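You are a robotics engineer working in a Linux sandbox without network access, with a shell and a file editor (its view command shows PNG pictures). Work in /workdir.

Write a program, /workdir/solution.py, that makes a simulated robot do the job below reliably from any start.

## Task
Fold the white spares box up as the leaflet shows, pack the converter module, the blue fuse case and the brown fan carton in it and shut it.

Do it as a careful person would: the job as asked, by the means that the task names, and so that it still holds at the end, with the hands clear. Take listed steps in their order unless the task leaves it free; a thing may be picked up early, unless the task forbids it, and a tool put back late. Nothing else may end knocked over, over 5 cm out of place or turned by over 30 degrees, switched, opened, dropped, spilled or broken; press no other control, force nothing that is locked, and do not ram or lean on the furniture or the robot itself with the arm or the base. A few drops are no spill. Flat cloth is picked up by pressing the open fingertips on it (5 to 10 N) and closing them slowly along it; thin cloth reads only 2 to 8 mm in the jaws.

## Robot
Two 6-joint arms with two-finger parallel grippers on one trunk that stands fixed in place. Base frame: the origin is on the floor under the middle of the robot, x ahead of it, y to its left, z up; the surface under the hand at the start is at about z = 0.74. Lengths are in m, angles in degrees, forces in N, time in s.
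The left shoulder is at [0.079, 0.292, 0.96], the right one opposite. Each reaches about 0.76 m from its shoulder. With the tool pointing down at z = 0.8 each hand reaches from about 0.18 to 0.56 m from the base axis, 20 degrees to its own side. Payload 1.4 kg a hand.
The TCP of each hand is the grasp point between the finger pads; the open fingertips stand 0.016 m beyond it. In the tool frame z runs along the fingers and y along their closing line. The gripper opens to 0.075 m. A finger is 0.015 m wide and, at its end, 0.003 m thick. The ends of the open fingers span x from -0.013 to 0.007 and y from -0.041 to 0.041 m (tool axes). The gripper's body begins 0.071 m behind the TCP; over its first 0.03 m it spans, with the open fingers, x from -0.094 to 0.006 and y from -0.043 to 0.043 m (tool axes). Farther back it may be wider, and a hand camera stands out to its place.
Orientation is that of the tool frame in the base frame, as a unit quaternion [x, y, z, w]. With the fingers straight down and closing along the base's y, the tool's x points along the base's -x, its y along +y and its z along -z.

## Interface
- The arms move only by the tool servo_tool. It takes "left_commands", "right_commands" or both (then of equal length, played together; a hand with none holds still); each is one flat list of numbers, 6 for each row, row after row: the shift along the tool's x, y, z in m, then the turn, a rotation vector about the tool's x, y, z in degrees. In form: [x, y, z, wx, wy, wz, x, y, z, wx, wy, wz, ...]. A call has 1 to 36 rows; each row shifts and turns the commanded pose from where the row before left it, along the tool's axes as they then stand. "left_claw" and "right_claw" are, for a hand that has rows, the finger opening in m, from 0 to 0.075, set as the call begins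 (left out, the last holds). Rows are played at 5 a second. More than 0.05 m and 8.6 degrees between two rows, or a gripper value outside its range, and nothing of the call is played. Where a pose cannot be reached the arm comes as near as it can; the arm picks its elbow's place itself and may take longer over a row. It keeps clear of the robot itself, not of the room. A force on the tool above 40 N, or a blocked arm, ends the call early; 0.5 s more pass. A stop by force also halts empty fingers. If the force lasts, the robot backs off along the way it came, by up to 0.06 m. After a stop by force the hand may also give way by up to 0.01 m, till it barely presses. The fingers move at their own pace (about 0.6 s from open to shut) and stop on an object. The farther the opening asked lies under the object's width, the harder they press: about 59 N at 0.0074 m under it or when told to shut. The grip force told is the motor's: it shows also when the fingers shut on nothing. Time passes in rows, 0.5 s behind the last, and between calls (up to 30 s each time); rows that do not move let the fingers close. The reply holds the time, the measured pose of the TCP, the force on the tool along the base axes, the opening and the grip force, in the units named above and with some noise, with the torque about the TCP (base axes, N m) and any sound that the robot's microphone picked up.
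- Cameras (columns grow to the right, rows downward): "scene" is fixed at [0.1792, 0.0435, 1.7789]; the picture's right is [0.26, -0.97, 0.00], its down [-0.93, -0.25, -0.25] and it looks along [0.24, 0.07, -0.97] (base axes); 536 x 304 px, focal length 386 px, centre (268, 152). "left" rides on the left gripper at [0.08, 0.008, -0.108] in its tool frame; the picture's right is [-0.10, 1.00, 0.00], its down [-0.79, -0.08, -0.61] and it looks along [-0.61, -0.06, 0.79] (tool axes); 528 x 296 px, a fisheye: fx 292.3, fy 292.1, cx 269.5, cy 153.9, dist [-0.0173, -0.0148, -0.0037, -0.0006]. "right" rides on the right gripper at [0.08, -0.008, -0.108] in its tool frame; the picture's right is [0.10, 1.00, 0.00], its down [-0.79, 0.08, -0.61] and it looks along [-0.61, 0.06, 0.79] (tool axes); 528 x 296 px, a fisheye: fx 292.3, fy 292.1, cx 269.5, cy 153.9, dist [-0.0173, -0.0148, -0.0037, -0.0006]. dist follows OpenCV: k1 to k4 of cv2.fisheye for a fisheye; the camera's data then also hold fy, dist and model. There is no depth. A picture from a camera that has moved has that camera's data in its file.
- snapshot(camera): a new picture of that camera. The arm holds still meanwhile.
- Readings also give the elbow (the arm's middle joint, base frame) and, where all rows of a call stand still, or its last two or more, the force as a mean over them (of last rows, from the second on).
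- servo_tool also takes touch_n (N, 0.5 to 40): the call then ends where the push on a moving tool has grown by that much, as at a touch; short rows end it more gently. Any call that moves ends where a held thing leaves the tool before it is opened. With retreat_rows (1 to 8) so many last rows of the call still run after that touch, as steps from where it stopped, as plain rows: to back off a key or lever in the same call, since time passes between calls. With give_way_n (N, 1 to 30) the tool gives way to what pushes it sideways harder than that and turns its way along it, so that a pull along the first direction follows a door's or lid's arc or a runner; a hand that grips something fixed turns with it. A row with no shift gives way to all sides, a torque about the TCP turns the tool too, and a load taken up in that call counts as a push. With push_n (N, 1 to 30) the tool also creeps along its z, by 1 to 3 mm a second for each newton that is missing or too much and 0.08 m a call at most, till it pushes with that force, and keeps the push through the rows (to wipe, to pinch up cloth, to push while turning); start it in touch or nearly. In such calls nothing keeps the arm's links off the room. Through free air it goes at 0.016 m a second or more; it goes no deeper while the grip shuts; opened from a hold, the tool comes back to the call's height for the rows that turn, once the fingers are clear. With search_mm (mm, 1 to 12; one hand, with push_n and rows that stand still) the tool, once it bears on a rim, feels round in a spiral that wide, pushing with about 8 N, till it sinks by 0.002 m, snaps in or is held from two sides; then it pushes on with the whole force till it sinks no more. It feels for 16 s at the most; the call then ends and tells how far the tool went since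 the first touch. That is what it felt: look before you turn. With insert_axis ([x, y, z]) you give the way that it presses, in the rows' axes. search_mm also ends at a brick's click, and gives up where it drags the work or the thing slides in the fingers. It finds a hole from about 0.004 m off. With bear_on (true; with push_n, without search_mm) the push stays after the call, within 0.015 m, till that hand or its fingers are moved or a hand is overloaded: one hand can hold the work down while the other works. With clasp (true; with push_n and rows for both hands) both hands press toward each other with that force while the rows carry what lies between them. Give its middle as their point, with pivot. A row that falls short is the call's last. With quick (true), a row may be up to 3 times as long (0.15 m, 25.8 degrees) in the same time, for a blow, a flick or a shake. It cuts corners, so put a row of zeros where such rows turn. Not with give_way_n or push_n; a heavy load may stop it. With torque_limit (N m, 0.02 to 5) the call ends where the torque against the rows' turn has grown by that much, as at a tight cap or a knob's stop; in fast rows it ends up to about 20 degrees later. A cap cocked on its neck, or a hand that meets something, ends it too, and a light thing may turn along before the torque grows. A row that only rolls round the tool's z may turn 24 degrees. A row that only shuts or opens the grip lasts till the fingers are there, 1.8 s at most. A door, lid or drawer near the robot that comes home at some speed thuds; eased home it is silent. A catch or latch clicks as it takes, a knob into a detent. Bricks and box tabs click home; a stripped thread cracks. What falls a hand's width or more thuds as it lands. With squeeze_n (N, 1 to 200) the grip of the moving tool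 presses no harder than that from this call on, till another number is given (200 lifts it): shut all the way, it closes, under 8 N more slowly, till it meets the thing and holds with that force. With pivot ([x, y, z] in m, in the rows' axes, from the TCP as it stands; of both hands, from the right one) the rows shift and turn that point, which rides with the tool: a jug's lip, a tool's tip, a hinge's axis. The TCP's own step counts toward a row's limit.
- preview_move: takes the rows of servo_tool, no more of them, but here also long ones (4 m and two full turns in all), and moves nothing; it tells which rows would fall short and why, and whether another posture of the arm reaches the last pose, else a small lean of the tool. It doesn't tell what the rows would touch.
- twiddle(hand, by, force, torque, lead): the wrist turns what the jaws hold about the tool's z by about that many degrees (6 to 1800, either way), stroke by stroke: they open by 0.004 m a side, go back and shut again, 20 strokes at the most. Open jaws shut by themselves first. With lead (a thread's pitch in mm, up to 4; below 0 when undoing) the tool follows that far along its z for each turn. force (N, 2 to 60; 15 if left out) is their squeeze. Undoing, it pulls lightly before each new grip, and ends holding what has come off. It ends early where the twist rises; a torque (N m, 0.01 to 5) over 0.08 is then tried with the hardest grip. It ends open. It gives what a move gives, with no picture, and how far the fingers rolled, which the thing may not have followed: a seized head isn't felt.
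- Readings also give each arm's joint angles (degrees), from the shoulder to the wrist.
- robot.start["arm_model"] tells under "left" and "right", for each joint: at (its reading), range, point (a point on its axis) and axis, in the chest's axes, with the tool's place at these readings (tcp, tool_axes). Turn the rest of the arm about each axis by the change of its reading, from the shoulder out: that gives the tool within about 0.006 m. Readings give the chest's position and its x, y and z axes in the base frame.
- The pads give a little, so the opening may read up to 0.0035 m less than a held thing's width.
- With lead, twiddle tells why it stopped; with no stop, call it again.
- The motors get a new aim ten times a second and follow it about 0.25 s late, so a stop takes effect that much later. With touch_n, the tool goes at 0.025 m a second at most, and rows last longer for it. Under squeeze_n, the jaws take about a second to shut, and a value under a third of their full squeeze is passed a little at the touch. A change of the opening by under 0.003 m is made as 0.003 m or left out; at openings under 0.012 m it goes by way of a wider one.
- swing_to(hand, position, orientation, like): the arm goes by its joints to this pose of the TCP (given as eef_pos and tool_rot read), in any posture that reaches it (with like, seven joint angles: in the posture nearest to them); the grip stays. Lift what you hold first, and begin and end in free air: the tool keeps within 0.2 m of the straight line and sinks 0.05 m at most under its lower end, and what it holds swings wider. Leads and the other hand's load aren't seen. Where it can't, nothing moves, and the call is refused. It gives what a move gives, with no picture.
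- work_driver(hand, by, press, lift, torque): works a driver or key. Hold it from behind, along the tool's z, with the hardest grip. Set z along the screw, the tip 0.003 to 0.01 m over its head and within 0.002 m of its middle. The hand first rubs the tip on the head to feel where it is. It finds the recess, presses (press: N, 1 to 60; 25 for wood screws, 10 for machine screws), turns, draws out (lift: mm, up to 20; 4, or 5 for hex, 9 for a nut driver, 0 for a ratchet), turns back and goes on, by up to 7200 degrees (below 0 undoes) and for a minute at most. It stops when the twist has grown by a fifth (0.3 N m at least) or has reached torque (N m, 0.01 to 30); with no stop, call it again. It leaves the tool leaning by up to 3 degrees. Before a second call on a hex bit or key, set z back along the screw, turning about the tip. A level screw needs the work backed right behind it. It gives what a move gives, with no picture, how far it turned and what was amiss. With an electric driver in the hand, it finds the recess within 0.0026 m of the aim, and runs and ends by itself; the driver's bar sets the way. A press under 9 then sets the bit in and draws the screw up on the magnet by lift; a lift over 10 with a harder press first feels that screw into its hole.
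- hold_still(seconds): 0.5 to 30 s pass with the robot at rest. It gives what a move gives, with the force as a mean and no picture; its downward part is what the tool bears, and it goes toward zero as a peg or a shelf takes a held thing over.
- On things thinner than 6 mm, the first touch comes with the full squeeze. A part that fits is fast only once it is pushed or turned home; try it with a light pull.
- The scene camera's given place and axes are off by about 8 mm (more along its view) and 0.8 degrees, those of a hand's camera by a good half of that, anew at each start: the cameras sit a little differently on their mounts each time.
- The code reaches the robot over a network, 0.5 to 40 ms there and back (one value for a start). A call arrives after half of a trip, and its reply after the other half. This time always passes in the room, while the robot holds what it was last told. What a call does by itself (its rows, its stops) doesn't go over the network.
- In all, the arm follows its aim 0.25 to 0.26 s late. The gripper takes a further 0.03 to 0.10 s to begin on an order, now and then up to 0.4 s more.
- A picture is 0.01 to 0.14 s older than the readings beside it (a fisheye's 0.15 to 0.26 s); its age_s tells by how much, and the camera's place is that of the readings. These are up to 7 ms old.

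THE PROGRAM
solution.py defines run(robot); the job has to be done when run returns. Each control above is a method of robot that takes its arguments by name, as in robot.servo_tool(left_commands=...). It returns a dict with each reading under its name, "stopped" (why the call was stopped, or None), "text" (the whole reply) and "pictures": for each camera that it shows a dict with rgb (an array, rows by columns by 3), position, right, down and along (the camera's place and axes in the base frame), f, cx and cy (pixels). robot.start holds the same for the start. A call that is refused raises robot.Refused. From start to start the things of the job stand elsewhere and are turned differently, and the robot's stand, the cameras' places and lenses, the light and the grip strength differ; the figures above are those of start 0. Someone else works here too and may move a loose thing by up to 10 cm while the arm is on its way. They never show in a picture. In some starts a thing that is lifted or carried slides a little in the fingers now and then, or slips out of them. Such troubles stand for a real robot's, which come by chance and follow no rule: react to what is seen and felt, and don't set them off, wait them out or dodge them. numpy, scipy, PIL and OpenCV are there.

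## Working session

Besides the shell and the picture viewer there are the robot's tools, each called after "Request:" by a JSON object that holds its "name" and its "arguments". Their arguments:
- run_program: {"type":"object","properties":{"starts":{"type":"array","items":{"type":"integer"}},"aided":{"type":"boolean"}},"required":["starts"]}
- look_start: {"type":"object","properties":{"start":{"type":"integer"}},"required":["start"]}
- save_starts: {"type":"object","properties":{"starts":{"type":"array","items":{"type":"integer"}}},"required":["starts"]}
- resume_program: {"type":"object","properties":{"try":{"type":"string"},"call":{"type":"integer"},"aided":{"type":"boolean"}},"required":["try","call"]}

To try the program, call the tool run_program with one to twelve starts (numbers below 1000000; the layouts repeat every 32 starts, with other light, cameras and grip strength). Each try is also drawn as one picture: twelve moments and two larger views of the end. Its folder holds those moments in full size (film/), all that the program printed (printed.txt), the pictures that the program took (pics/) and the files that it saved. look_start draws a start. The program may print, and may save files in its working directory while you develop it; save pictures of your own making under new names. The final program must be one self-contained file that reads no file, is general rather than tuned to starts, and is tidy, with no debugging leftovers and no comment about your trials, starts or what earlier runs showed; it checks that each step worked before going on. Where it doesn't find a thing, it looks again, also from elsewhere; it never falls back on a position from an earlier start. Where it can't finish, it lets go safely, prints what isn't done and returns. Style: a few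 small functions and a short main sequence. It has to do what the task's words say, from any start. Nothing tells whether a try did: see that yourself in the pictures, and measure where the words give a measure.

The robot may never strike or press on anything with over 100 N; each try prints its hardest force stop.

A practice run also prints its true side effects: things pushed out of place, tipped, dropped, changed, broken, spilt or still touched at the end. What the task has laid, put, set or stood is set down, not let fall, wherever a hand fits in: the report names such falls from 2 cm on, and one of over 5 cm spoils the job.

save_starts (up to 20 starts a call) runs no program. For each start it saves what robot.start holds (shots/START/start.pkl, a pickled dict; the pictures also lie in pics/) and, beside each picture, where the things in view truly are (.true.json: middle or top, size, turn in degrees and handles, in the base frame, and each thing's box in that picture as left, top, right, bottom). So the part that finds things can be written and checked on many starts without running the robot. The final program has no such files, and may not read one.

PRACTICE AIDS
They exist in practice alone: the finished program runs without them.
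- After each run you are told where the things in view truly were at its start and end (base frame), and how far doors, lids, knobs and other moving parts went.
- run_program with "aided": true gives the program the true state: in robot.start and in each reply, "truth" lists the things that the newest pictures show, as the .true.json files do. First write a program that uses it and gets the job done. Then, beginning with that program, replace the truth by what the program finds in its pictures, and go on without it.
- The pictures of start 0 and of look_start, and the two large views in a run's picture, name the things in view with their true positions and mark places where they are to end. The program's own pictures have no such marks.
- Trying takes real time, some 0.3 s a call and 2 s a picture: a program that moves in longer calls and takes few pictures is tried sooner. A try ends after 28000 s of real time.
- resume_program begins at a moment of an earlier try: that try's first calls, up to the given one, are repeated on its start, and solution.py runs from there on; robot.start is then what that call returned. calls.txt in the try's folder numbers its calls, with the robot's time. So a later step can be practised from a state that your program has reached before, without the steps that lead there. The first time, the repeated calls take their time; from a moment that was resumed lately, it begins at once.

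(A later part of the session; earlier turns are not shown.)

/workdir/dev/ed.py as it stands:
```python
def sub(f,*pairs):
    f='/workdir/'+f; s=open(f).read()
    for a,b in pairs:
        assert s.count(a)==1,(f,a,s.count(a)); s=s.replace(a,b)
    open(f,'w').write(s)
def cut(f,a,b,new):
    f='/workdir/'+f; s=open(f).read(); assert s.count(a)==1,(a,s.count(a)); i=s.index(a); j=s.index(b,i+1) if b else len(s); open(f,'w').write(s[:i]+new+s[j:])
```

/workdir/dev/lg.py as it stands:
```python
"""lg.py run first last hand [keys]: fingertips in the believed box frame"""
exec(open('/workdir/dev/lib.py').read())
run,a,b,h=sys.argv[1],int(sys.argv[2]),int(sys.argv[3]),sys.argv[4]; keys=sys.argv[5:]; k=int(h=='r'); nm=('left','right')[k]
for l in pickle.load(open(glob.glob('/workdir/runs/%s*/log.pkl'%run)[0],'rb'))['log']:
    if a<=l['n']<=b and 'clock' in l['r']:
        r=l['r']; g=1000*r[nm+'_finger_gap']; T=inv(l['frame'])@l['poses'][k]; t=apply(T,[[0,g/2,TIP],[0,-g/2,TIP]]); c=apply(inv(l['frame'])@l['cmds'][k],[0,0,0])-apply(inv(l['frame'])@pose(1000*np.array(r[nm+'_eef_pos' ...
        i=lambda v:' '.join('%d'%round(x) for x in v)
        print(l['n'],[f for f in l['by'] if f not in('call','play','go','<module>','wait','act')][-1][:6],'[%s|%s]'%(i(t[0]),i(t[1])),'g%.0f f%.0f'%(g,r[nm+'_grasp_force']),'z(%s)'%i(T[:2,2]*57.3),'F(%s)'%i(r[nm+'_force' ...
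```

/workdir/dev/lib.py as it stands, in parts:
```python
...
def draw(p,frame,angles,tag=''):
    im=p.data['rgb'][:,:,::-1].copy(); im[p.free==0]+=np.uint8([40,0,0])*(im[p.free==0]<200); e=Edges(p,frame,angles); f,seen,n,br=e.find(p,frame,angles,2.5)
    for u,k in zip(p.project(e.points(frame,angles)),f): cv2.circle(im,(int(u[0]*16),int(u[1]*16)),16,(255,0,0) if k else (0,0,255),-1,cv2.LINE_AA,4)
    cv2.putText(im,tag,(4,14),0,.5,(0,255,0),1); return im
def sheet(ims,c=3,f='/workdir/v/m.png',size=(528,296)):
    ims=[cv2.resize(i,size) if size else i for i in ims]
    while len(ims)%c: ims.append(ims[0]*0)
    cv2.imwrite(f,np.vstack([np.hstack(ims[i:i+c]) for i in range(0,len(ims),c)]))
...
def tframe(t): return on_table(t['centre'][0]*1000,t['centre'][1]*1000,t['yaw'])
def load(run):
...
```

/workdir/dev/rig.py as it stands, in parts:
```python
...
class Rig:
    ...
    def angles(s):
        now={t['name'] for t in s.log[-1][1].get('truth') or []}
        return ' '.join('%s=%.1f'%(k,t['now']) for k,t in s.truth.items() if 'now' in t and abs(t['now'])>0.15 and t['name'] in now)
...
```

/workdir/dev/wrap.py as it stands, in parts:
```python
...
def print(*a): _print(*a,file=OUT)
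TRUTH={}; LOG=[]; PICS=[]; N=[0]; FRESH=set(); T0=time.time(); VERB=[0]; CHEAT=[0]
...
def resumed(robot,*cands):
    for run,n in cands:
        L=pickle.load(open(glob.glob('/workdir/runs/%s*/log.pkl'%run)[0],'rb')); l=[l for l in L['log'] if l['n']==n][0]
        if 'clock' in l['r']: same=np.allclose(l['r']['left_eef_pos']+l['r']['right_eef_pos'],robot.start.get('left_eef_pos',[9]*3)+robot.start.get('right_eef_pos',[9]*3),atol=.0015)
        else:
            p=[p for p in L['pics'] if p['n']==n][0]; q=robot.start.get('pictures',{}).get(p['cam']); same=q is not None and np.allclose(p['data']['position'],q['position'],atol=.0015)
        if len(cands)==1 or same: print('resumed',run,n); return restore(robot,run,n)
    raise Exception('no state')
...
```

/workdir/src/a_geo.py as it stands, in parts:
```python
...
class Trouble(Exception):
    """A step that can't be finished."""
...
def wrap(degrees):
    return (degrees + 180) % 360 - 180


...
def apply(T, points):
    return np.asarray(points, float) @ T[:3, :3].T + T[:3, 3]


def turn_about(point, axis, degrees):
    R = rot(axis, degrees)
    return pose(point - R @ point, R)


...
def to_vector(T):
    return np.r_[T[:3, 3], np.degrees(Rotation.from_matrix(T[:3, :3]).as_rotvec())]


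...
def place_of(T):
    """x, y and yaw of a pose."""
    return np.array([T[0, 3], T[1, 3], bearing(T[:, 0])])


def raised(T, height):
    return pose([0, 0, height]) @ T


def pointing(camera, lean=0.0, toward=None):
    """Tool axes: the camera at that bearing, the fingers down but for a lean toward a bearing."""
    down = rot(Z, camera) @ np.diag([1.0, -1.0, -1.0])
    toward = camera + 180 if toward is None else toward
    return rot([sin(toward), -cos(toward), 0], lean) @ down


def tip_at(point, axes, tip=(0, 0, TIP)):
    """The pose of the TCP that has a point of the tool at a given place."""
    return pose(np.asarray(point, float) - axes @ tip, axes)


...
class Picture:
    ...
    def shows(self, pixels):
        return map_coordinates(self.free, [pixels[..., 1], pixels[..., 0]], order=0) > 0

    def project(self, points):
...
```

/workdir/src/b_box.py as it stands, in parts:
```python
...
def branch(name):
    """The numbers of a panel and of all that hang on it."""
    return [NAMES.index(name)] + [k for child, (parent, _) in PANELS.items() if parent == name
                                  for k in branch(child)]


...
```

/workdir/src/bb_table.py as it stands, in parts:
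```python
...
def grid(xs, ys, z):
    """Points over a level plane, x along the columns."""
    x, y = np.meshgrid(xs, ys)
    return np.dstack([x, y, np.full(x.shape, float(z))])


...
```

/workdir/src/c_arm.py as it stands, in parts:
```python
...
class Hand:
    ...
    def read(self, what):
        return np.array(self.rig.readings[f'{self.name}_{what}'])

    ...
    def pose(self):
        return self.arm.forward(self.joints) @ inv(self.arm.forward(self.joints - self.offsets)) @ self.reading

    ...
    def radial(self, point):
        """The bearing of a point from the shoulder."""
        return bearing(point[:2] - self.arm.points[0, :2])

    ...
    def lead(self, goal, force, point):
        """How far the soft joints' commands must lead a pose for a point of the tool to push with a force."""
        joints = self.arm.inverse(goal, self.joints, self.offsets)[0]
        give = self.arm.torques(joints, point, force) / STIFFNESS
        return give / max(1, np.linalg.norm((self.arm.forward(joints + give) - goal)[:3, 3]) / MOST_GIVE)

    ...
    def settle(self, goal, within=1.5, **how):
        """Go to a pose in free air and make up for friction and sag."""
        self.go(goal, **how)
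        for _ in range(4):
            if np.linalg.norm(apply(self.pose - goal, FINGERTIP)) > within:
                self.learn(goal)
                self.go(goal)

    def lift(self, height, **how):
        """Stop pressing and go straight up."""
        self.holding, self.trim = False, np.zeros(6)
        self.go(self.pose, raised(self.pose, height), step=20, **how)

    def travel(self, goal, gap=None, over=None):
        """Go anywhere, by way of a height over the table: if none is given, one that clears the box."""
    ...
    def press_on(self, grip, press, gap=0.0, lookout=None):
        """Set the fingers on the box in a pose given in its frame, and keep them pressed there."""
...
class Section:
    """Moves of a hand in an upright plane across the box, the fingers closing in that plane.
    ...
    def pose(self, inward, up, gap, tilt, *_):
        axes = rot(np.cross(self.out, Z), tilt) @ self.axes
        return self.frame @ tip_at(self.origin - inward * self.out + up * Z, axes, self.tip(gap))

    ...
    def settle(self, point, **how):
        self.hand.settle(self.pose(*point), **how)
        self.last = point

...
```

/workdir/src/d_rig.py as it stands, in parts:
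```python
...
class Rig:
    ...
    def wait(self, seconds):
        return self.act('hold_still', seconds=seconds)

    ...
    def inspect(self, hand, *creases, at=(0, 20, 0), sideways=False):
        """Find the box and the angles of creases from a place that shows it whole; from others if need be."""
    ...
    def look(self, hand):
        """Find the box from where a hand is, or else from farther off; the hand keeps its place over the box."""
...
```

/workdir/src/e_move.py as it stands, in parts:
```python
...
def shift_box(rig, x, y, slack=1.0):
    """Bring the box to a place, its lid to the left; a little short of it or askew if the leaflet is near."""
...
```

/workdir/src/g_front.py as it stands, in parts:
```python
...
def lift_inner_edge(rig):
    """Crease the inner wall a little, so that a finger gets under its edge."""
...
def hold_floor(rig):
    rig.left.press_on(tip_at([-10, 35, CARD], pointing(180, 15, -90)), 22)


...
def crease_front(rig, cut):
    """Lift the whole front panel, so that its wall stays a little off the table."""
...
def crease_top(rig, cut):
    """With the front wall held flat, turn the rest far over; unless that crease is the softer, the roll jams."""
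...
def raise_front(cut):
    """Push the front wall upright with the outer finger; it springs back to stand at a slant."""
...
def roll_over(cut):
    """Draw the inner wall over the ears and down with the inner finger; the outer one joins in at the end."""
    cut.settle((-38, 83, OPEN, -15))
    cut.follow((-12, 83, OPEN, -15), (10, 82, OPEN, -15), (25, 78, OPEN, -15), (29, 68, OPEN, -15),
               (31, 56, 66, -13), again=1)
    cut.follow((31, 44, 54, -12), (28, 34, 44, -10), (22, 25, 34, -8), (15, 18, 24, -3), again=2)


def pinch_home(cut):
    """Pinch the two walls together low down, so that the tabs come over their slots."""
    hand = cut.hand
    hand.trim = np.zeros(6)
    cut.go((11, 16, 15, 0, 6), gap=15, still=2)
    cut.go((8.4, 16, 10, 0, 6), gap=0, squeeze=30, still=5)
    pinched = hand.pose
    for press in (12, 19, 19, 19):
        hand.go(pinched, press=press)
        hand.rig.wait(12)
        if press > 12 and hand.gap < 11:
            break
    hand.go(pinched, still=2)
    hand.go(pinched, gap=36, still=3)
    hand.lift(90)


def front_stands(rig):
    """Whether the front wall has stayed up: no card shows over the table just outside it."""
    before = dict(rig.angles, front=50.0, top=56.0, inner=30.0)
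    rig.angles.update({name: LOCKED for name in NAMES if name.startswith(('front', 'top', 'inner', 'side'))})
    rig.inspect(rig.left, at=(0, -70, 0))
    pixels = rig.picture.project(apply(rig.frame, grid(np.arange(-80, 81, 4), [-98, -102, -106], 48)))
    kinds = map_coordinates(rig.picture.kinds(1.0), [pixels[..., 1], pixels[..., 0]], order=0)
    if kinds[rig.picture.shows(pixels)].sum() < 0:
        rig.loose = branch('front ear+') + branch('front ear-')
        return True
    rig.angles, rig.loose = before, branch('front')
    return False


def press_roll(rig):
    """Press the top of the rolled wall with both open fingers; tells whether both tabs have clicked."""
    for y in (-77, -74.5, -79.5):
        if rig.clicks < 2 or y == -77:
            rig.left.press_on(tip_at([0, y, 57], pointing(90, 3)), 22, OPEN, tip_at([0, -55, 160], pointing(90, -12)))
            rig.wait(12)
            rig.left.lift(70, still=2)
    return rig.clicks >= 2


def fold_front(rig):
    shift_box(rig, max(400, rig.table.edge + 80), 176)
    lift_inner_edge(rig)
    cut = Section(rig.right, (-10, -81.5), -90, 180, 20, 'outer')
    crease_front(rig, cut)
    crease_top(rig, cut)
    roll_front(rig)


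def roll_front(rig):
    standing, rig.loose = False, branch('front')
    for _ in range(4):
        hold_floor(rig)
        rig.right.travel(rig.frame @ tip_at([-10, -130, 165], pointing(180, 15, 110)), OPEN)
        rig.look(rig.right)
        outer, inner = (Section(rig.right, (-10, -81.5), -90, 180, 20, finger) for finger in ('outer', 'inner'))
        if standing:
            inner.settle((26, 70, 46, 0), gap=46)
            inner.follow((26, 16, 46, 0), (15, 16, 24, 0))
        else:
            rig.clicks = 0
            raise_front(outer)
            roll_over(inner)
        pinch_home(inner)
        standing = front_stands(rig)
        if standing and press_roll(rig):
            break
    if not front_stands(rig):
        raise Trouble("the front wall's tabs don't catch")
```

```bash
cd /workdir; cat > dev/t_fs.py <<'E'
exec(open('/workdir/dev/lib.py').read())
class R(Rig):
    def __init__(s): pass
ims=[]
for run in sys.argv[1:]:
    L=load(run); by={l['n']:l['by'] for l in L['log']}
    for p in L['pics']:
        if 'front_stands' not in by[p['n']] and not ('inspect' in by[p['n']] and 'g' in by[p['n']]): continue
        rig=R(); rig.frame=p['frame']; rig.angles=dict(p['angles']); rig.loose=branch('front')+branch('front ear+')+branch('front ear-')
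        ok=rig.see(p['pic'])
        pixels = p['pic'].project(apply(rig.frame, grid(np.arange(-80, 81, 4), [-98, -102, -106], 48)))
        kinds = map_coordinates(p['pic'].kinds(1.0), [pixels[..., 1], pixels[..., 0]], order=0)[p['pic'].shows(pixels)]
        t=p['truth']; e=to_vector(inv(tframe(t['box']))@rig.frame)[[0,1,2,5]] if 'box' in t else None
        print(run,p['n'],ok,len(kinds),round(float(kinds.mean()),2),e,{k:round(t[k]['now']) for k in('fw','wt','iw','sR','sL') if k in t})
        im=draw(p['pic'],rig.frame,rig.angles,'%s %d'%(run,p['n']))
        for u in pixels.reshape(-1,2): cv2.circle(im,(int(u[0]),int(u[1])),1,(0,255,0),-1)
        ims.append(im)
sheet(ims[:6])
E
python dev/t_fs.py 094_start28 094_start0 094_start7 094_start22
```

```text
094_start28 684 True 100 -1.0 [-6.2 -5.6  2.5  0.2] {'fw': 90, 'wt': 70, 'iw': 108, 'sR': 88, 'sL': 88}
094_start28 750 True 120 1.0 [ 5.4 -1.  -4.7  0.3] {'fw': 53, 'wt': 55, 'iw': 55, 'sR': 82, 'sL': 82}
094_start28 752 True 105 0.31 [-2.8 -1.8 15.   0.8] {'fw': 53, 'wt': 55, 'iw': 55, 'sR': 82, 'sL': 82}
094_start28 830 False 104 -1.0 [-14.2 -57.3  17.    0.1] {'fw': 13, 'wt': 56, 'iw': 64, 'sR': 80, 'sL': 82}
094_start28 832 False 108 -1.0 [-14.2 -57.3  17.    0.1] {'fw': 13, 'wt': 56, 'iw': 64, 'sR': 80, 'sL': 82}
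094_start28 908 False 117 -1.0 [ -7.7 -56.3  12.6   0.5] {'fw': 13, 'wt': 56, 'iw': 64, 'sR': 80, 'sL': 82}
094_start28 910 False 110 -1.0 [ -7.7 -56.3  12.6   0.5] {'fw': 13, 'wt': 56, 'iw': 64, 'sR': 80, 'sL': 82}
094_start28 939 False 119 -1.0 [-12.4 -61.4  -5.1   1.2] {'fw': 13, 'wt': 54, 'iw': 64, 'sR': 80, 'sL': 81}
094_start28 941 False 108 -0.96 [-12.4 -61.4  -5.1   1.2] {'fw': 13, 'wt': 54, 'iw': 64, 'sR': 80, 'sL': 81}
094_start0 690 True 99 -1.0 [-10.9  -0.2   0.4  -0.2] {'fw': 90, 'wt': 76, 'iw': 103, 'sR': 88, 'sL': 88}
094_start0 701 True 106 -1.0 [-8.6  1.3 -1.5 -0.1] {'fw': 90, 'wt': 85, 'iw': 94, 'sR': 89, 'sL': 89}
094_start7 657 True 101 -1.0 [-3.1 -5.6 -0.3 -0.9] {'fw': 90, 'wt': 76, 'iw': 103, 'sR': 89, 'sL': 89}
094_start7 669 True 113 -1.0 [-2.8 -5.4  0.5 -0.7] {'fw': 90, 'wt': 90, 'iw': 89, 'sR': 89, 'sL': 89}
094_start22 766 True 89 -1.0 [ 5.  -2.7 -1.4 -0.1] {'fw': 90, 'wt': 77, 'iw': 102, 'sR': 89, 'sL': 89}
094_start22 777 True 95 -1.0 [ 4.6 -2.  -0.7  0. ] {'fw': 90, 'wt': 89, 'iw': 90, 'sR': 89, 'sL': 89}
```

```bash
cd /workdir; python dev/lg.py 094_start6 212 226 l sR | cut -c1-100; echo; python dev/lg.py 094_start6 236 244 l sR | cut -c1-100; echo; python dev/lg.py 094_start6 280 291 l sR | cut -c1-100; echo;  python dev/lg.py 094_start6 316 335 l sR | cut -c1-100; python - <<'E'
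import pickle,glob
L=pickle.load(open(glob.glob('/workdir/runs/094_start6/log.pkl')[0],'rb'))
for l in L['log']:
    if l['r'].get('stopped'): print(l['n'],l['r']['stopped'][:230],l['r']['left_joint angles'])
E
```

```text
212 settle [154 1 40|79 1 40] g75 f0 z(0 0) F(-1 0 0) lag2 sR31 
213 settle [154 0 40|79 0 40] g75 f0 z(0 0) F(-2 1 0) lag2 sR31 
214 follow [156 0 26|82 0 26] g75 f0 z(0 0) F(0 0 0) lag4 sR31 
215 follow [155 -1 10|80 -1 10] g75 f0 z(0 0) F(-3 2 2) lag3 sR31 
216 ratche [154 -2 2|79 -2 2] g75 f0 z(0 0) F(1 0 2) lag10 sR31 
217 ratche [149 -1 2|83 -1 2] g67 f0 z(0 0) F(2 -1 4) lag11 sR31 
218 ratche [148 -4 -2|82 -3 -2] g66 f0 z(0 -1) F(2 0 21) lag60 sR31 
219 ratche [145 -1 5|89 -1 3] g56 f0 z(1 0) F(0 0 0) lag68 sR34 STOP
220 ratche [127 -2 28|81 -2 -3] g55 f0 z(32 0) F(-4 -1 27) lag113 sR63 
221 ratche [127 -2 28|81 -2 -3] g55 f0 z(33 0) F(-4 0 24) lag114 sR63 
222 ratche [140 -1 40|87 -1 2] g65 f0 z(33 0) F(-5 0 17) lag55 sR32 
223 ratche [158 -1 35|90 0 3] g75 f0 z(24 0) F(-3 0 8) lag27 sR32 
224 ratche [162 0 48|88 0 49] g75 f0 z(-1 0) F(-1 0 -1) lag9 sR32 
225 travel [148 0 117|73 1 116] g75 f0 z(0 0) F(2 1 0) lag4 sR32 
226 realig [147 0 117|72 1 117] g75 f0 z(0 0) F(1 0 0) lag3 sR32 

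236 follow [154 -1 12|80 -1 12] g75 f0 z(0 0) F(1 0 0) lag5 sR32 
237 ratche [153 0 2|78 0 2] g75 f0 z(0 0) F(1 -1 6) lag11 sR32 
238 ratche [148 1 2|81 0 2] g67 f0 z(0 0) F(2 -1 5) lag12 sR32 
239 ratche [147 0 -2|80 0 -2] g67 f0 z(0 -1) F(-1 -2 22) lag62 sR32 
240 ratche [146 0 4|84 0 3] g62 f0 z(1 0) F(1 1 2) lag69 sR33 STOP
241 ratche [127 -1 30|75 -1 -4] g62 f0 z(32 0) F(-6 0 28) lag111 sR58 
242 ratche [127 -1 30|76 -1 -4] g62 f0 z(32 0) F(-4 -1 25) lag111 sR58 
243 ratche [140 0 43|82 0 2] g71 f0 z(33 1) F(-6 -2 17) lag53 sR32 
244 ratche [154 1 33|85 1 3] g75 f0 z(24 0) F(-3 -1 12) lag25 sR32 

280 ratche [148 0 2|81 0 3] g67 f0 z(0 0) F(2 -1 5) lag10 sR32 
281 ratche [148 -3 -1|81 -3 -2] g67 f0 z(1 -1) F(0 1 21) lag62 sR32 
282 ratche [137 -3 -1|97 -4 -2] g40 f14 z(2 -1) F(-3 0 20) lag65 sR41 
283 ratche [118 -5 21|88 -5 -1] g37 f12 z(33 -1) F(2 0 18) lag119 sR79 
284 ratche [118 -5 21|88 -5 -1] g37 f11 z(34 -1) F(0 -1 18) lag119 sR79 
285 ratche [133 -4 38|100 -4 11] g43 f12 z(36 -1) F(-1 0 8) lag70 sR45 STOP
286 ratche [162 -5 35|95 -5 3] g74 f0 z(25 -2) F(-1 0 8) lag31 sR43 
287 ratche [148 2 35|74 3 41] g75 f0 z(-4 0) F(-2 0 0) lag26 sR43 
288 travel [141 2 103|66 3 107] g75 f0 z(-3 -1) F(2 -1 0) lag17 sR43 
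289 realig [144 1 115|69 1 116] g75 f0 z(-1 0) F(2 0 -1) lag6 sR43 
290 realig [144 1 114|70 1 116] g75 f0 z(-1 0) F(1 0 -1) lag6 sR43 

316 follow [131 0 10|56 -1 10] g75 f0 z(0 0) F(-1 0 0) lag5 sR75 
317 overfo [128 -1 2|53 -1 2] g75 f0 z(0 0) F(4 -2 5) lag11 sR75 
318 overfo [127 -3 3|52 -3 -2] g75 f0 z(4 -1) F(2 0 21) lag60 sR75 
319 overfo [105 -2 3|52 -3 -2] g54 f0 z(5 -1) F(2 -1 22) lag66 sR87 
320 overfo [98 -1 13|47 -1 -2] g54 f0 z(16 -1) F(1 -1 22) lag89 sR97 
321 overfo [88 -3 19|45 -3 -3] g48 f0 z(26 -1) F(1 0 21) lag112 sR110 
322 overfo [81 -3 15|45 -3 -3] g40 f0 z(26 -1) F(1 0 21) lag113 sR121 
323 overfo [76 -3 13|46 -3 -2] g33 f0 z(26 -2) F(0 0 18) lag114 sR134 
324 overfo [75 -3 12|48 -3 -2] g30 f4 z(26 -2) F(1 0 18) lag116 sR137 
325 overfo [93 -2 25|71 -2 12] g26 f1 z(30 -1) F(0 0 2) lag140 sR110 STOP
326 overfo [91 -3 24|69 -3 10] g26 f1 z(29 -1) F(0 1 1) lag3 sR112 
327 overfo [87 -5 18|56 -5 1] g35 f0 z(27 -2) F(1 1 13) lag75 sR108 
328 overfo [99 -6 24|55 -6 0] g50 f0 z(27 -1) F(3 1 12) lag73 sR92 
329 overfo [114 -4 20|56 -3 0] g61 f0 z(19 -1) F(2 0 14) lag59 sR79 
330 overfo [133 -4 6|59 -3 -2] g75 f0 z(6 0) F(1 0 16) lag40 sR79 
331 overfo [112 3 45|37 4 51] g75 f0 z(-5 0) F(0 -1 -1) lag25 sR79 
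332 travel [134 -1 103|59 -1 108] g75 f0 z(-4 -1) F(-1 0 0) lag19 sR79 
333 realig [144 0 113|69 0 115] g75 f0 z(-1 0) F(-3 1 -1) lag7 sR79 
334 realig [144 -1 113|69 0 115] g75 f0 z(-1 0) F(0 0 -2) lag7 sR79 
162 stopped in row 7 (left hand): the force on the tool passed its limit at 40 N (the readings are from after the stop); the commanded pose is now the measured one [16.3, 33.7, 0.0, 123.8, -14.8, 98.2, -78.9]
182 stopped in row 7 (left hand): the force on the tool passed its limit at 40 N (the readings are from after the stop); the commanded pose is now the measured one [16.9, 33.0, 0.0, 126.0, -17.9, 99.0, -78.9]
219 stopped in row 5 (left hand): the force on the tool passed its limit at 40 N (the readings are from after the stop); the commanded pose is now the measured one [14.0, 48.8, 0.0, 86.0, 39.3, 90.2, -80.7]
240 stopped in row 3 (left hand): the force on the tool passed its limit at 40 N (the readings are from after the stop); the commanded pose is now the measured one [13.8, 48.9, 0.0, 86.1, 39.2, 90.2, -80.9]
260 stopped in row 4 (left hand): the force on the tool passed its limit at 40 N (the readings are from after the stop); the commanded pose is now the measured one [13.7, 49.6, 0.0, 84.7, 40.1, 90.5, -80.8]
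285 stopped in row 2 (left hand): the force on the tool passed its limit at 40 N (the readings are from after the stop); the commanded pose is now the measured one [17.2, 32.9, 0.0, 130.5, -26.6, 98.3, -79.7]
325 stopped in row 2 (left hand): the arm was blocked (hand on something outside); the commanded pose is now the measured one [17.4, 29.1, 0.0, 131.9, -16.7, 96.7, -78.6]
```

```bash
cd /workdir; cat > dev/t_blk.py <<'E'
exec(open('/workdir/dev/lib.py').read())
rows=[]
for f in sorted(glob.glob('/workdir/runs/09[04]*/log.pkl'))+sorted(glob.glob('/workdir/runs/08[3-9]*/log.pkl')):
    L=[l for l in pickle.load(open(f,'rb'))['log'] if 'clock' in l['r']]
    for p,l in zip(L,L[1:]):
        if l['tool']!='servo_tool' or 'cmds' not in l: continue
        for k,nm in enumerate(('left','right')):
            def lag(r): 
                T=pose(1000*np.array(r[nm+'_eef_pos']),Rotation.from_quat(r[nm+'_tool_rot']).as_matrix()); v=to_vector(inv(T)@l['cmds'][k]); return np.linalg.norm(v[:3]),np.linalg.norm(v[3:])
            st=l['r'].get('stopped') or ''
            if 'blocked' in st and nm in st: print(f.split('/')[-2],l['n'],nm,'blk prev',np.round(lag(p['r'])),'after',np.round(lag(l['r'])),st[:20],l['by'][-5:-2])
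            elif not st and not any('reach' in x for x in l['r']) and np.abs(l['cmds'][k]-p['cmds'][k]).max()>1e-6: rows.append(lag(l['r']))
rows=np.array(rows); print(len(rows),np.sort(rows[:,0])[-25:],np.sort(rows[:,1])[-25:])
E
python dev/t_blk.py
```

```text
094_start0 452 right blk prev [79. 12.] after [84. 14.] stopped in row 3 (ri ['go', 'play', 'act']
094_start28 228 left blk prev [113.  22.] after [134.  27.] stopped in row 2 (le ['fold_up', 'overfold', 'go']
094_start28 1047 left blk prev [121.  18.] after [119.  22.] stopped in row 8 (le ['fold_up', 'ratchet', 'go']
094_start6 325 left blk prev [117.  23.] after [140.  27.] stopped in row 2 (le ['fold_up', 'overfold', 'go']
094_start7 636 right blk prev [65. 17.] after [76. 16.] stopped in row 1 (ri ['roll_over', 'follow', 'go']
094_start7 638 right blk prev [75. 16.] after [77. 16.] stopped in row 3 (ri ['roll_over', 'follow', 'go']
083_start0 631 right blk prev [124.  22.] after [124.  22.] stopped in row 5 (ri ['roll_over', 'follow', 'go']
083_start0 787 left blk prev [123.  15.] after [124.  23.] stopped in row 8 (le ['fold_up', 'ratchet', 'go']
083_start28 249 left blk prev [113.  22.] after [134.  26.] stopped in row 2 (le ['fold_up', 'overfold', 'go']
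083_start28 250 left blk prev [134.  27.] after [125.  24.] stopped in row 6 (le ['fold_up', 'overfold', 'go']
083_start28 286 left blk prev [112.  22.] after [133.  26.] stopped in row 2 (le ['fold_up', 'overfold', 'go']
083_start28 321 left blk prev [113.  23.] after [135.  27.] stopped in row 2 (le ['fold_up', 'overfold', 'go']
084_start18 625 right blk prev [120.  25.] after [134.  24.] stopped in row 1 (ri ['roll_over', 'follow', 'go']
084_start18 627 right blk prev [134.  24.] after [133.  23.] stopped in row 5 (ri ['roll_over', 'follow', 'go']
084_start18 629 right blk prev [134.  25.] after [137.  24.] stopped in row 5 (ri ['roll_over', 'follow', 'go']
084_start18 631 right blk prev [137.  24.] after [141.  26.] stopped in row 5 (ri ['roll_over', 'follow', 'go']
084_start18 633 right blk prev [144.  26.] after [148.  27.] stopped in row 5 (ri ['roll_over', 'follow', 'go']
084_start18 635 right blk prev [148.  27.] after [149.  26.] stopped in row 5 (ri ['roll_over', 'follow', 'go']
084_start18 648 right blk prev [124.  12.] after [130.  13.] stopped in row 4 (ri ['fold_front', 'pinch_home', 'go']
084_start18 732 right blk prev [188.  30.] after [206.  33.] stopped in row 4 (ri ['fold_front', 'pinch_home', 'go']
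084_start18 734 right blk prev [217.  35.] after [134.  21.] stopped in row 11 (r ['fold_front', 'pinch_home', 'go']
084_start18 814 right blk prev [124.  25.] after [127.  26.] stopped in row 3 (ri ['fold_front', 'pinch_home', 'go']
086_start18 659 right blk prev [137.  17.] after [143.  18.] stopped in row 5 (ri ['g', 'pinch_home', 'go']
088_start18 644 right blk prev [74. 13.] after [75. 13.] stopped in row 3 (ri ['roll_over', 'follow', 'go']
088_start18 646 right blk prev [75. 10.] after [72. 12.] stopped in row 3 (ri ['roll_over', 'follow', 'go']
9547 [119.5 120.8 121.4 122.4 123.6 124.4 125.4 126.1 126.3 127.  127.2 127.7 128.6 128.9 129.6 131.1 132.8 133.6 135.7 136.9 138.7 144.9 147.  147.8 150.5] [21.6 21.7 21.7 21.7 21.8 21.8 21.8 21.8 22.  22.  22.  22.2 22.2 22.3 22.3 22.5 22.5 22.8 23.2 23.6 23.8 23.8 24.  24.4 24.5]
```

```bash
cd /workdir; cat > dev/t_of.py <<'E'
exec(open('/workdir/dev/lib.py').read())
for f in sorted(glob.glob('/workdir/runs/%s*/log.pkl'%sys.argv[1])):
    L=[l for l in pickle.load(open(f,'rb'))['log'] if 'clock' in l['r']]
    for i,l in enumerate(L):
        if l['tool']=='hold_still' and 'overfold' in l['by']:
            k=max(('sR','sL','wR','wL','fl'),key=lambda k:max(m['ang'].get(k,0) for m in L[i-3:i+1])-L[i-10]['ang'].get(k,999))
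            print(f.split('/')[-2],l['n'],k,' '.join('g%.0f/f%.0f/%.0f%s'%(1000*m['r']['left_finger_gap'],m['r']['left_grasp_force'],m['ang'].get(k,-1),'!' if m['r']['stopped'] else '') for m in L[i-4:i+1]),'->%.0f'%L[i+7]['ang'].get(k,-1))
E
python dev/t_of.py 094
```

```text
094_start0 239 sR g40/f0/123 g34/f0/134 g30/f3/137 g27/f4/138 g27/f5/138 ->82
094_start0 375 sL g39/f0/118 g34/f0/126 g29/f2/135 g26/f4/137 g26/f4/137 ->82
094_start0 842 wR g34/f0/139 g29/f0/146 g26/f0/157 g26/f0/163 g26/f0/163 ->98
094_start0 945 wL g34/f0/132 g28/f0/140 g28/f0/146 g25/f0/158 g26/f0/158 ->94
094_start0 1021 fl g39/f0/122 g34/f0/133 g28/f0/144 g25/f0/151 g25/f0/151 ->90
094_start22 342 sR g40/f0/122 g34/f0/134 g30/f4/137 g25/f5/140 g25/f5/140 ->83
094_start22 453 sL g39/f0/116 g33/f0/127 g30/f1/135 g25/f5/138 g25/f4/138 ->82
094_start22 890 wR g34/f0/139 g28/f0/147 g26/f1/158 g25/f0/163 g26/f0/163 ->98
094_start22 975 wL g34/f0/135 g28/f0/144 g28/f0/150 g25/f0/161 g25/f0/161 ->97
094_start22 1061 fl g39/f0/121 g33/f0/134 g28/f0/143 g25/f0/150 g25/f0/150 ->90
094_start28 229 sR g39/f0/126 g34/f2/136 g29/f4/138 g26/f0/111! g26/f0/105 ->80
094_start28 370 sL g39/f0/115 g34/f0/123 g29/f0/132 g27/f4/136 g27/f3/137 ->81
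094_start28 1118 wR g34/f0/138 g29/f0/146 g26/f0/156 g26/f0/163 g26/f0/163 ->98
094_start28 1257 wL g34/f0/128 g29/f0/137 g26/f0/149 g26/f0/155 g26/f0/155 ->93
094_start6 326 sR g40/f0/121 g33/f0/134 g30/f4/137 g26/f1/110! g26/f1/112 ->79
094_start6 475 sL g40/f0/116 g34/f0/126 g29/f2/135 g26/f4/137 g26/f4/137 ->82
094_start7 231 sR g40/f0/123 g34/f1/135 g30/f4/138 g26/f5/140 g26/f4/141 ->84
094_start7 354 sL g39/f0/115 g34/f0/124 g29/f0/135 g27/f4/137 g27/f3/137 ->82
094_start7 786 wR g34/f0/136 g29/f0/144 g26/f0/156 g26/f0/162 g26/f0/162 ->97
```

```bash
cd /workdir; grep -h "slide\|turn\|table" runs/094_start7/out.txt | head -32 | cut -c1-90; echo; grep -h "slide\|turn\|table" runs/094_start0/out.txt | cut -c1-90;  echo; grep -h "slide\|turn\|table" runs/094_start22/out.txt | tail -16 | cut -c1-90; cat dev/mock.py
```

```text
table 325.0 735.0
30 slide [513. 197.  30.] [455. 240.]
46 turn [467. 227.  27.] -27 True [409. 212.   2.]
48 slide [395. 203.   6.] [395. 240.]
64 turn [397. 231.   7.] -7 True [380. 230.  -0.]
66 slide [375. 232.   1.] [380 250]
184 slide [357. 243.  -1.] [380 250]
238 slide [377. 247.   1.] [440. 250.]
255 turn [433. 248.   4.] -4 True [423. 248.   0.]
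257 slide [420. 248.   0.] [440. 250.]
361 slide [441. 248.   1.] [405. 270.]
441 slide [412. 266.   1.] [405. 176.]
450 slide [408. 201.  -0.] [405. 176.]
669 slide [406. 186.  -1.] [385  50]
687 turn [393.  92.  -4.] 4 True [391.  92.  -0.]
689 slide [386.  85.   1.] [385  50]
794 slide [379.  53.   3.] [415  50]
803 slide [407.  48.   5.] [455. 190.]
811 turn [446. 164.  10.] -10 False [446. 164.  10.]
811 slide [446. 164.  10.] [446. 164.]
819 turn [446. 163.  10.] -10 False [446. 163.  10.]
819 slide [446. 163.  10.] [446. 163.]
827 turn [446. 163.  10.] -10 False [446. 163.  10.]
827 slide [446. 163.  10.] [446. 163.]
835 turn [446. 163.  10.] -10 False [446. 163.  10.]
835 slide [446. 163.  10.] [446. 163.]
842 turn [446. 163.  10.] -10 False [446. 163.  10.]
842 slide [446. 163.  10.] [446. 163.]
850 turn [446. 163.  10.] -10 False [446. 163.  10.]
850 slide [446. 163.  10.] [446. 163.]
858 turn [446. 163.  10.] -10 False [446. 163.  10.]
858 slide [446. 163.  10.] [446. 163.]

table 215.0 600.0
31 slide [405. 131.  -5.] [400 190]
41 slide [404. 179.  -4.] [380 250]
67 slide [384. 234.  -4.] [380 250]
255 turn [371. 246.  -5.] 5 True [369. 246.  -0.]
257 slide [364. 241.  -2.] [420 250]
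382 slide [429. 244.   2.] [400 270]
477 slide [398. 272.   1.] [400 176]
486 slide [400. 202.  -0.] [400 176]
701 slide [400. 188.  -1.] [385  50]
716 turn [395.  95.  -5.] 5 True [392.  95.   0.]
718 slide [388.  91.  -1.] [385  50]
726 slide [388.  65.  -2.] [385  50]
850 slide [385.  52.  -0.] [415  50]

177 turn [395. 173.  40.] -40 True [341. 146.  15.]
179 slide [332. 146.  16.] [375. 190.]
198 turn [366. 177.  20.] -20 True [318. 169.  -0.]
200 slide [315. 174.   1.] [380 250]
219 turn [363. 231.   6.] -6 True [348. 230.  -0.]
221 slide [345. 231.  -0.] [380 250]
349 slide [368. 244.  -1.] [420 250]
359 slide [404. 247.   1.] [420 250]
460 slide [423. 244.   2.] [400 270]
555 slide [400. 254.   0.] [400 176]
564 slide [400. 192.  -1.] [400 176]
777 slide [399. 181.  -2.] [385  50]
795 turn [389.  85.  -5.] 5 True [387.  85.  -0.]
797 slide [382.  79.  -0.] [385  50]
898 slide [386.  55.   2.] [415  50]
983 slide [403.  46.   2.] [415  50]
"""kinematic stand-in for the robot: catches errors and reach problems before a real try"""
exec(open('/workdir/dev/lib.py').read())
class Mock:
    class Refused(Exception): pass
    def __init__(s,i=0):
        s.start=pickle.load(open('/workdir/shots/%d/start.pkl'%i,'rb')); s.r={k:v for k,v in s.start.items() if k!='pictures'}; s.rig=None; s.n=0; s.w=None
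    def servo_tool(s,**k):
        s.n+=1; r=dict(s.r); r['stopped']=None
        for h in s.rig.hands:
            rows=k.get(h.name+'_commands')
            if rows is None: continue
            T=h.reading; q=h.joints-h.offsets; r['clock']+=len(rows)/30+.7
            for w in np.reshape(rows,(-1,6)):
                assert np.linalg.norm(w[:3])<.0501 and np.linalg.norm(w[3:])<8.6
                T=T@from_vector(w*[1e3,1e3,1e3,1,1,1]); q,miss=h.arm.inverse(T,q,np.zeros(6))
                if miss>4: print('  mock: out of reach',h.name,np.round(T[:3,3]),np.round(q),round(miss),[f.name for f in __import__('traceback').extract_stack()[-7:-3]]); break
            a=np.array(r[h.name+'_joint angles'],float); a[JOINTS]=q; r[h.name+'_joint angles']=a
            r[h.name+'_eef_pos']=T[:3,3]/1000; r[h.name+'_tool_rot']=Rotation.from_matrix(T[:3,:3]).as_quat()
            if h.name+'_claw' in k: r[h.name+'_finger_gap']=k[h.name+'_claw'] or (s.w or 0)/1000; r[h.name+'_grasp_force']=0 if k[h.name+'_claw'] else 20
        s.r=r; return r
    def hold_still(s,seconds): s.r['clock']+=seconds; s.r['stopped']=None; return s.r
    def snapshot(s,camera): return dict(pictures=s.start['pictures'])
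def mock(i,edge=200,far=650):
    m=Mock(i); rig=m.rig=Rig(m); T=shot_truth(i); rig.frame=tframe(T['box'])
    for p in rig.parts: p.pose=tframe(T[p.name])
    rig.table=Table.__new__(Table); c=grid(Table.XS,Table.YS,0); rig.table.__dict__.update(edge=edge,far=far,inland=np.minimum(c[...,0]-edge,c[...,1]+270))
    def see(picture,creases=(),tilt=1):
        for n,a,b in creases: rig.angles[n]=m.result(n,rig.angles[n])
        return True
    m.result=lambda n,a: 85 if 'ear' in n else 55 if a<50 else 95 if 'wing' in n else 83
    globals()['front_stands']=globals()['sign_lies_level']=lambda rig: True
    rig.see=see; Part.find=lambda s,*a: True
    for h in rig.hands: h.park()
    return m,rig
```

```bash
cd /workdir; python - <<'E'
import sys; sys.path.insert(0,'dev')
from ed import *
cut('src/g_front.py','def pinch_home','def front_stands','''def pinch_home(cut):
    """Pinch the two walls together low down and rock the fingers, so that the tabs work into their slots."""
    hand = cut.hand
    hand.trim = np.zeros(6)
    cut.go((11, 16, 15, 0, 6), gap=15, still=2)
    cut.go((8.4, 16, 10, 0, 6), gap=0, squeeze=28, still=6)
    pinched = hand.pose
    for press in (3, 10, 18, 18, 18):
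        if hand.rig.clicks < 2:
            hand.go(*[pinched @ turn_about(8 * Z, Y, angle) for angle in [10, -10] * 3 + [0]], press=press)
    hand.go(pinched, still=2)
    hand.go(pinched, gap=36, still=3)
    hand.lift(90)


''')
cut('src/g_front.py','def front_stands','def fold_front','''def front_stands(rig):
    """Whether the front wall has stayed up: no card shows over the table just outside it."""
    before, ears = dict(rig.angles, front=50.0, top=56.0, inner=30.0), branch('front ear+') + branch('front ear-')
    rig.angles.update({name: LOCKED for name in NAMES if name.startswith(('front', 'top', 'inner', 'side'))})
    rig.loose = branch('front') + ears
    rig.inspect(rig.left, at=(0, -70, 0))
    pixels = rig.picture.project(apply(rig.frame, grid(np.arange(-80, 81, 4), [-98, -102, -106], 48)))
    kinds = map_coordinates(rig.picture.kinds(1.0), [pixels[..., 1], pixels[..., 0]], order=0)
    if kinds[rig.picture.shows(pixels)].mean() < -0.5:
        rig.loose = ears
        return True
    rig.angles, rig.loose = before, branch('front')
    return False


def press_roll(rig):
    """Press the top of the rolled wall with both open fingers, till both tabs have clicked."""
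    for y in (-77, -74.5, -79.5):
        rig.left.press_on(tip_at([0, y, 57], pointing(90, 3)), 22, OPEN, tip_at([0, -55, 160], pointing(90, -12)))
        rig.wait(12)
        rig.left.lift(70, still=2)
        if rig.clicks >= 2:
            return


''')
cut('src/g_front.py','def fold_front',None,'''def roll_front(rig):
    rig.loose = branch('front')
    for _ in range(4):
        hold_floor(rig)
        rig.right.travel(rig.frame @ tip_at([-10, -130, 165], pointing(180, 15, 110)), OPEN)
        rig.look(rig.right)
        outer, inner = (Section(rig.right, (-10, -81.5), -90, 180, 20, finger) for finger in ('outer', 'inner'))
        rig.clicks = 0
        raise_front(outer)
        roll_over(inner)
        pinch_home(inner)
        if front_stands(rig):
            press_roll(rig)
            if front_stands(rig):
                return
    raise Trouble("the front wall's tabs don't catch")


def fold_front(rig):
    shift_box(rig, max(400, rig.table.edge + 80), 176)
    lift_inner_edge(rig)
    cut = Section(rig.right, (-10, -81.5), -90, 180, 20, 'outer')
    crease_front(rig, cut)
    crease_top(rig, cut)
    roll_front(rig)
''')
E
cat > solution.py <<'E'
exec(open('/workdir/dev/wrap.py').read())
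def tw(rig,dx,dy,turn,press,camera=180,lean=0):
    hand=rig.left; b0=tframe(TRUTH['box']); f0=rig.frame
    out=hand.radial(f0[:3,3]); first=tip_at(apply(f0,[0,10,CARD]),pointing(out+camera,lean,out))
    move=pose([dx,dy,0])@turn_about(f0[:3,3],Z,turn)
    way=[pose(np.array([dx,dy,0])*k)@turn_about(f0[:3,3],Z,turn*k)@first for k in(.33,.66,1)]
    hand.travel(raised(first,50),gap=OPEN); hand.settle(raised(first,12),within=4); hand.go(first,press=press,step=5); h0=hand.pose
    hand.go(*way,press=press,step=12,turn=4); h1=hand.pose; b1=tframe(TRUTH['box'])
    for _ in range(3):
        err=way[-1]@inv(hand.pose); lag=place_of(way[-1])-place_of(hand.pose); lag[2]=wrap(lag[2])
        way.append(way[-1]); tw.lead=(tw.lead if _ else 0)+0.8*lag
        hand.go(pose([*tw.lead[:2],0])@turn_about(way[-1][:3,3],Z,tw.lead[2])@way[-1],press=press,step=12)
    h2=hand.pose; b2=tframe(TRUTH['box']); hand.lift(60); rig.frame=move@f0; rig.inspect(hand); b3=tframe(TRUTH['box'])
    d=lambda a,b:np.round(place_of(a)-place_of(b))
    print(N[0],(dx,dy,turn,press,camera,lean),'hand',d(h1,h0),'box',d(b1,b0),'| hand',d(h2,h0),'box',d(b2,b0),'end',d(b3,b0))
def main(robot):
    rig=resumed(robot,('094_start28',671)); rig.clicks=0
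    pinch_home(Section(rig.right, (-10, -81.5), -90, 180, 20, 'inner')); front_stands(rig)
    for a in [(0,0,15,5),(0,0,-15,10),(0,0,15,15),(0,-100,-15,10),(40,0,0,10,90),(-40,100,0,10,90),(0,-100,0,5,90),(0,100,-10,7,180,15)]: tw(rig,*a)
E
```

```text
(no output)
```

Request:
{"name": "resume_program", "arguments": {"try": "094_start28", "call": 671, "aided": true}}

```text
start 28: the program ran to its end; ended at 1437 s after 100 calls; force stops 0; side effects: none; picture: runs/098_start28/film.png
truly, at the start (base frame, m): white spares box middle [0.388, 0.283, 0.741], turned -4.0 degrees; converter module middle [0.345, -0.077, 0.749], turned 110.0 degrees; white spares box inside top [0.388, 0.285, 0.743], turned -4.0 degrees; blue fuse case middle [0.237, -0.015, 0.749], turned -107.0 degrees; brown fan carton middle [0.449, -0.06, 0.749], turned 58.0 degrees; white spares box front wall middle [0.381, 0.175, 0.741], turned to -0.0 degrees (shut 90.0, open 0.0); white spares box left side middle [0.26, 0.292, 0.741], turned to 0.0 degrees (shut 90.0, open 0.0); white spares box back wall middle [0.395, 0.391, 0.741], turned to -0.0 degrees (shut 90.0, open 0.0); white spares box wall top middle [0.379, 0.145, 0.741], turned to -0.0 degrees (shut 90.0, open 0.0); white spares box left front ear middle [0.253, 0.184, 0.741], turned to -0.0 degrees (shut 90.0, open 0.0); white spares box right side middle [0.516, 0.275, 0.741], turned to 0.0 degrees (shut 90.0, open 0.0); white spares box inner wall middle [0.377, 0.116, 0.741], turned to -0.0 degrees (shut 90.0, open 0.0); white spares box left back ear middle [0.267, 0.399, 0.741], turned to 0.0 degrees (shut 90.0, open 0.0); white spares box right front ear middle [0.509, 0.168, 0.741],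 turned to -0.0 degrees (shut 90.0, open 0.0); white spares box right back ear middle [0.523, 0.382, 0.741], turned to 0.0 degrees (shut 90.0, open 0.0); white spares box lid middle [0.402, 0.494, 0.741], turned to 0.0 degrees (shut 90.0, open 0.0)
truly, at the end (base frame, m): white spares box middle [0.434, 0.185, 0.741], turned -7.0 degrees; converter module middle [0.394, -0.117, 0.749], turned 108.0 degrees; white spares box inside top [0.434, 0.187, 0.743], turned -7.0 degrees; blue fuse case middle [0.394, -0.244, 0.749], turned -107.0 degrees; brown fan carton middle [0.459, -0.106, 0.749], turned 58.0 degrees; white spares box left back ear middle [0.372, 0.275, 0.769], turned to 83.5 degrees (shut 90.0, open 0.0); white spares box left side middle [0.333, 0.198, 0.768], turned to 88.7 degrees (shut 90.0, open 0.0); white spares box back wall middle [0.448, 0.293, 0.741], turned to 0.0 degrees (shut 90.0, open 0.0); white spares box wall top middle [0.424, 0.107, 0.795], turned to 80.7 degrees (shut 90.0, open 0.0); white spares box inner wall middle [0.425, 0.111, 0.77], turned to 98.4 degrees (shut 90.0, open 0.0); white spares box left lid wing middle [0.345, 0.413, 0.742], turned to 0.1 degrees (shut 90.0, open 0.0); white spares box front wall middle [0.424, 0.104, 0.768], turned to 89.5 degrees (shut 90.0, open 0.0); white spares box right back ear middle [0.517, 0.257, 0.769], turned to 83.7 degrees (shut 90.0, open 0.0); white spares box lid middle [0.461, 0.395, 0.741], turned to -0.0 degrees (shut 90.0, open 0.0); white spares box right side middle [0.535, 0.172, 0.768], turned to 88.7 degrees (shut 90.0, open 0.0); white spares box lid flap middle [0.474, 0.493, 0.742], turned to 0.0 degrees (shut 90.0, open 0.0)
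truly, parts that move: white spares box front wall turns from 90 (shut) to 0 (open) degrees: -0 at the start, -0 to 90 on the way, 89.5 at the end; white spares box left side turns from 90 (shut) to 0 (open) degrees: 0 at the start, 0 to 90 on the way, 88.7 at the end; white spares box back wall turns from 90 (shut) to 0 (open) degrees: -0 at the start, -0.5 to 0.2 on the way, 0 at the end; white spares box wall top turns from 90 (shut) to 0 (open) degrees: -0 at the start, -0 to 95.4 on the way, 80.7 at the end; white spares box left front ear turns from 90 (shut) to 0 (open) degrees: -0 at the start, -0 to 89.7 on the way, 89.6 at the end; white spares box right side turns from 90 (shut) to 0 (open) degrees: 0 at the start, 0 to 90 on the way, 88.7 at the end; white spares box inner wall turns from 90 (shut) to 0 (open) degrees: -0 at the start, -0 to 108.4 on the way, 98.4 at the end; white spares box left back ear turns from 90 (shut) to 0 (open) degrees: 0 at the start, 0 to 83.9 on the way, 83.5 at the end
```

```bash
cd /workdir; cat runs/098_start28/out.txt
```

```text
resumed 094_start28 671
677 HEARD click, click
## 680 pinch_home t=1299 real 32 ebL 84 iw 99 wt 80 efL 90 fw 90 sL 89 efR 90 ebR 84 sR 89
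## 684 front_stands=True t=1308 real 43 ebL 84 iw 99 wt 80 efL 90 fw 90 sL 89 efR 90 ebR 84 sR 89
695 (0, 0, 15, 5, 180, 0) hand [-6. -0. 14.] box [0. 0. 0.] | hand [-4.  1. 15.] box [0. 0. 0.] end [0. 0. 0.]
706 (0, 0, -15, 10, 180, 0) hand [  1.   1. -13.] box [0. 0. 0.] | hand [  1.   2. -15.] box [0. 0. 0.] end [0. 0. 0.]
716 (0, 0, 15, 15, 180, 0) hand [-7.  2. 13.] box [0. 0. 0.] | hand [-7.  2. 15.] box [1. 0. 0.] end [1. 0. 0.]
727 (0, -100, -15, 10, 180, 0) hand [  7. -91. -15.] box [  2. -77.  -4.] | hand [   7. -102.  -15.] box [  2. -87.  -4.] end [  2. -87.  -4.]
738 (40, 0, 0, 10, 90, 0) hand [17. -0. -0.] box [14. -1.  0.] | hand [45. -1.  0.] box [38. -3.  2.] end [38. -3.  3.]
749 (-40, 100, 0, 10, 90, 0) hand [-25.  77.  -2.] box [-24.  67.  -4.] | hand [-33. 100.   0.] box [-33.  88.  -4.] end [-33.  88.  -4.]
760 (0, -100, 0, 5, 90, 0) hand [  8. -93.   1.] box [ 10. -73.   0.] | hand [   5. -100.   -0.] box [  7. -80.   0.] end [  7. -80.   0.]
771 (0, 100, -10, 7, 180, 15) hand [ 12.  84. -11.] box [14. 63.  0.] | hand [ 11.  99. -11.] box [14. 75.  0.] end [14. 75.  0.]
```

```bash
cd /workdir; cat > dev/t_pk.py <<'E'
exec(open('/workdir/dev/lib.py').read())
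for run in sys.argv[1:]:
  for f in sorted(glob.glob('/workdir/runs/%s*/log.pkl'%run)):
    L=pickle.load(open(f,'rb')); by={l['n']:l['by'] for l in L['log']}; last={}
    for p in L['pics']:
        t=p['truth']
        if 'box' not in t: continue
        for k in ('converter module','blue fuse case','brown fan carton'):
            if k in t:
                v=np.round(place_of(inv(tframe(t['box']))@tframe(t[k])))
                if abs(v[0])<110 and abs(v[1])<90 and np.abs(v-last.get(k,999)).max()>2: print(f.split('/')[-2],p['n'],k[:4],v,'z',round(t[k]['centre'][2]*1000)); last[k]=v
E
python dev/t_pk.py 091 094_start0 094_start22 094_start28
```

```text
091_start18 1065 conv [  45.   30. -179.] z 815
091_start18 1074 conv [ 46.  32. 180.] z 752
091_start18 1086 blue [ -39.   29. -180.] z 827
091_start18 1107 brow [   3.  -30. -179.] z 825
091_start18 1120 brow [  -1.  -31. -179.] z 752
091_start18 1186 blue [ -41.   32. -180.] z 752
091_start18 1289 conv [  50.   35. -178.] z 752
091_start18 1289 blue [ -39.   30. -176.] z 752
091_start18 1289 brow [   3.  -34. -176.] z 752
091_start18 1300 conv [  57.   32. -180.] z 752
091_start18 1300 blue [ -48.   39. -175.] z 752
091_start18 1300 brow [   2.  -40. -175.] z 752
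091_start18 1499 conv [ 59.  30. 179.] z 752
091_start18 1499 blue [ -50.   30. -177.] z 752
091_start18 1499 brow [   3.  -43. -175.] z 752
094_start0 1062 conv [ 32.  32. 178.] z 824
094_start22 1100 conv [34. 35.  0.] z 826
094_start22 1113 conv [37. 30. -1.] z 752
094_start28 1404 conv [40. 20. -0.] z 841
094_start28 1406 conv [59.  0. -2.] z 818
094_start28 1410 conv [-107.  -53.   11.] z 890
094_start28 1412 conv [35. -4.  1.] z 839
094_start28 1419 conv [32. -8.  1.] z 752
094_start28 1438 conv [32. 15. -1.] z 843
094_start28 1450 conv [29. 16. -0.] z 752
094_start28 1462 conv [38. 20. -0.] z 840
094_start28 1473 conv [34. 11.  3.] z 752
094_start28 1491 conv [32. 28. -5.] z 830
094_start28 1493 conv [51. -3. -4.] z 824
094_start28 1499 conv [32. 30. -2.] z 836
094_start28 1510 conv [51. -1. -4.] z 752
```

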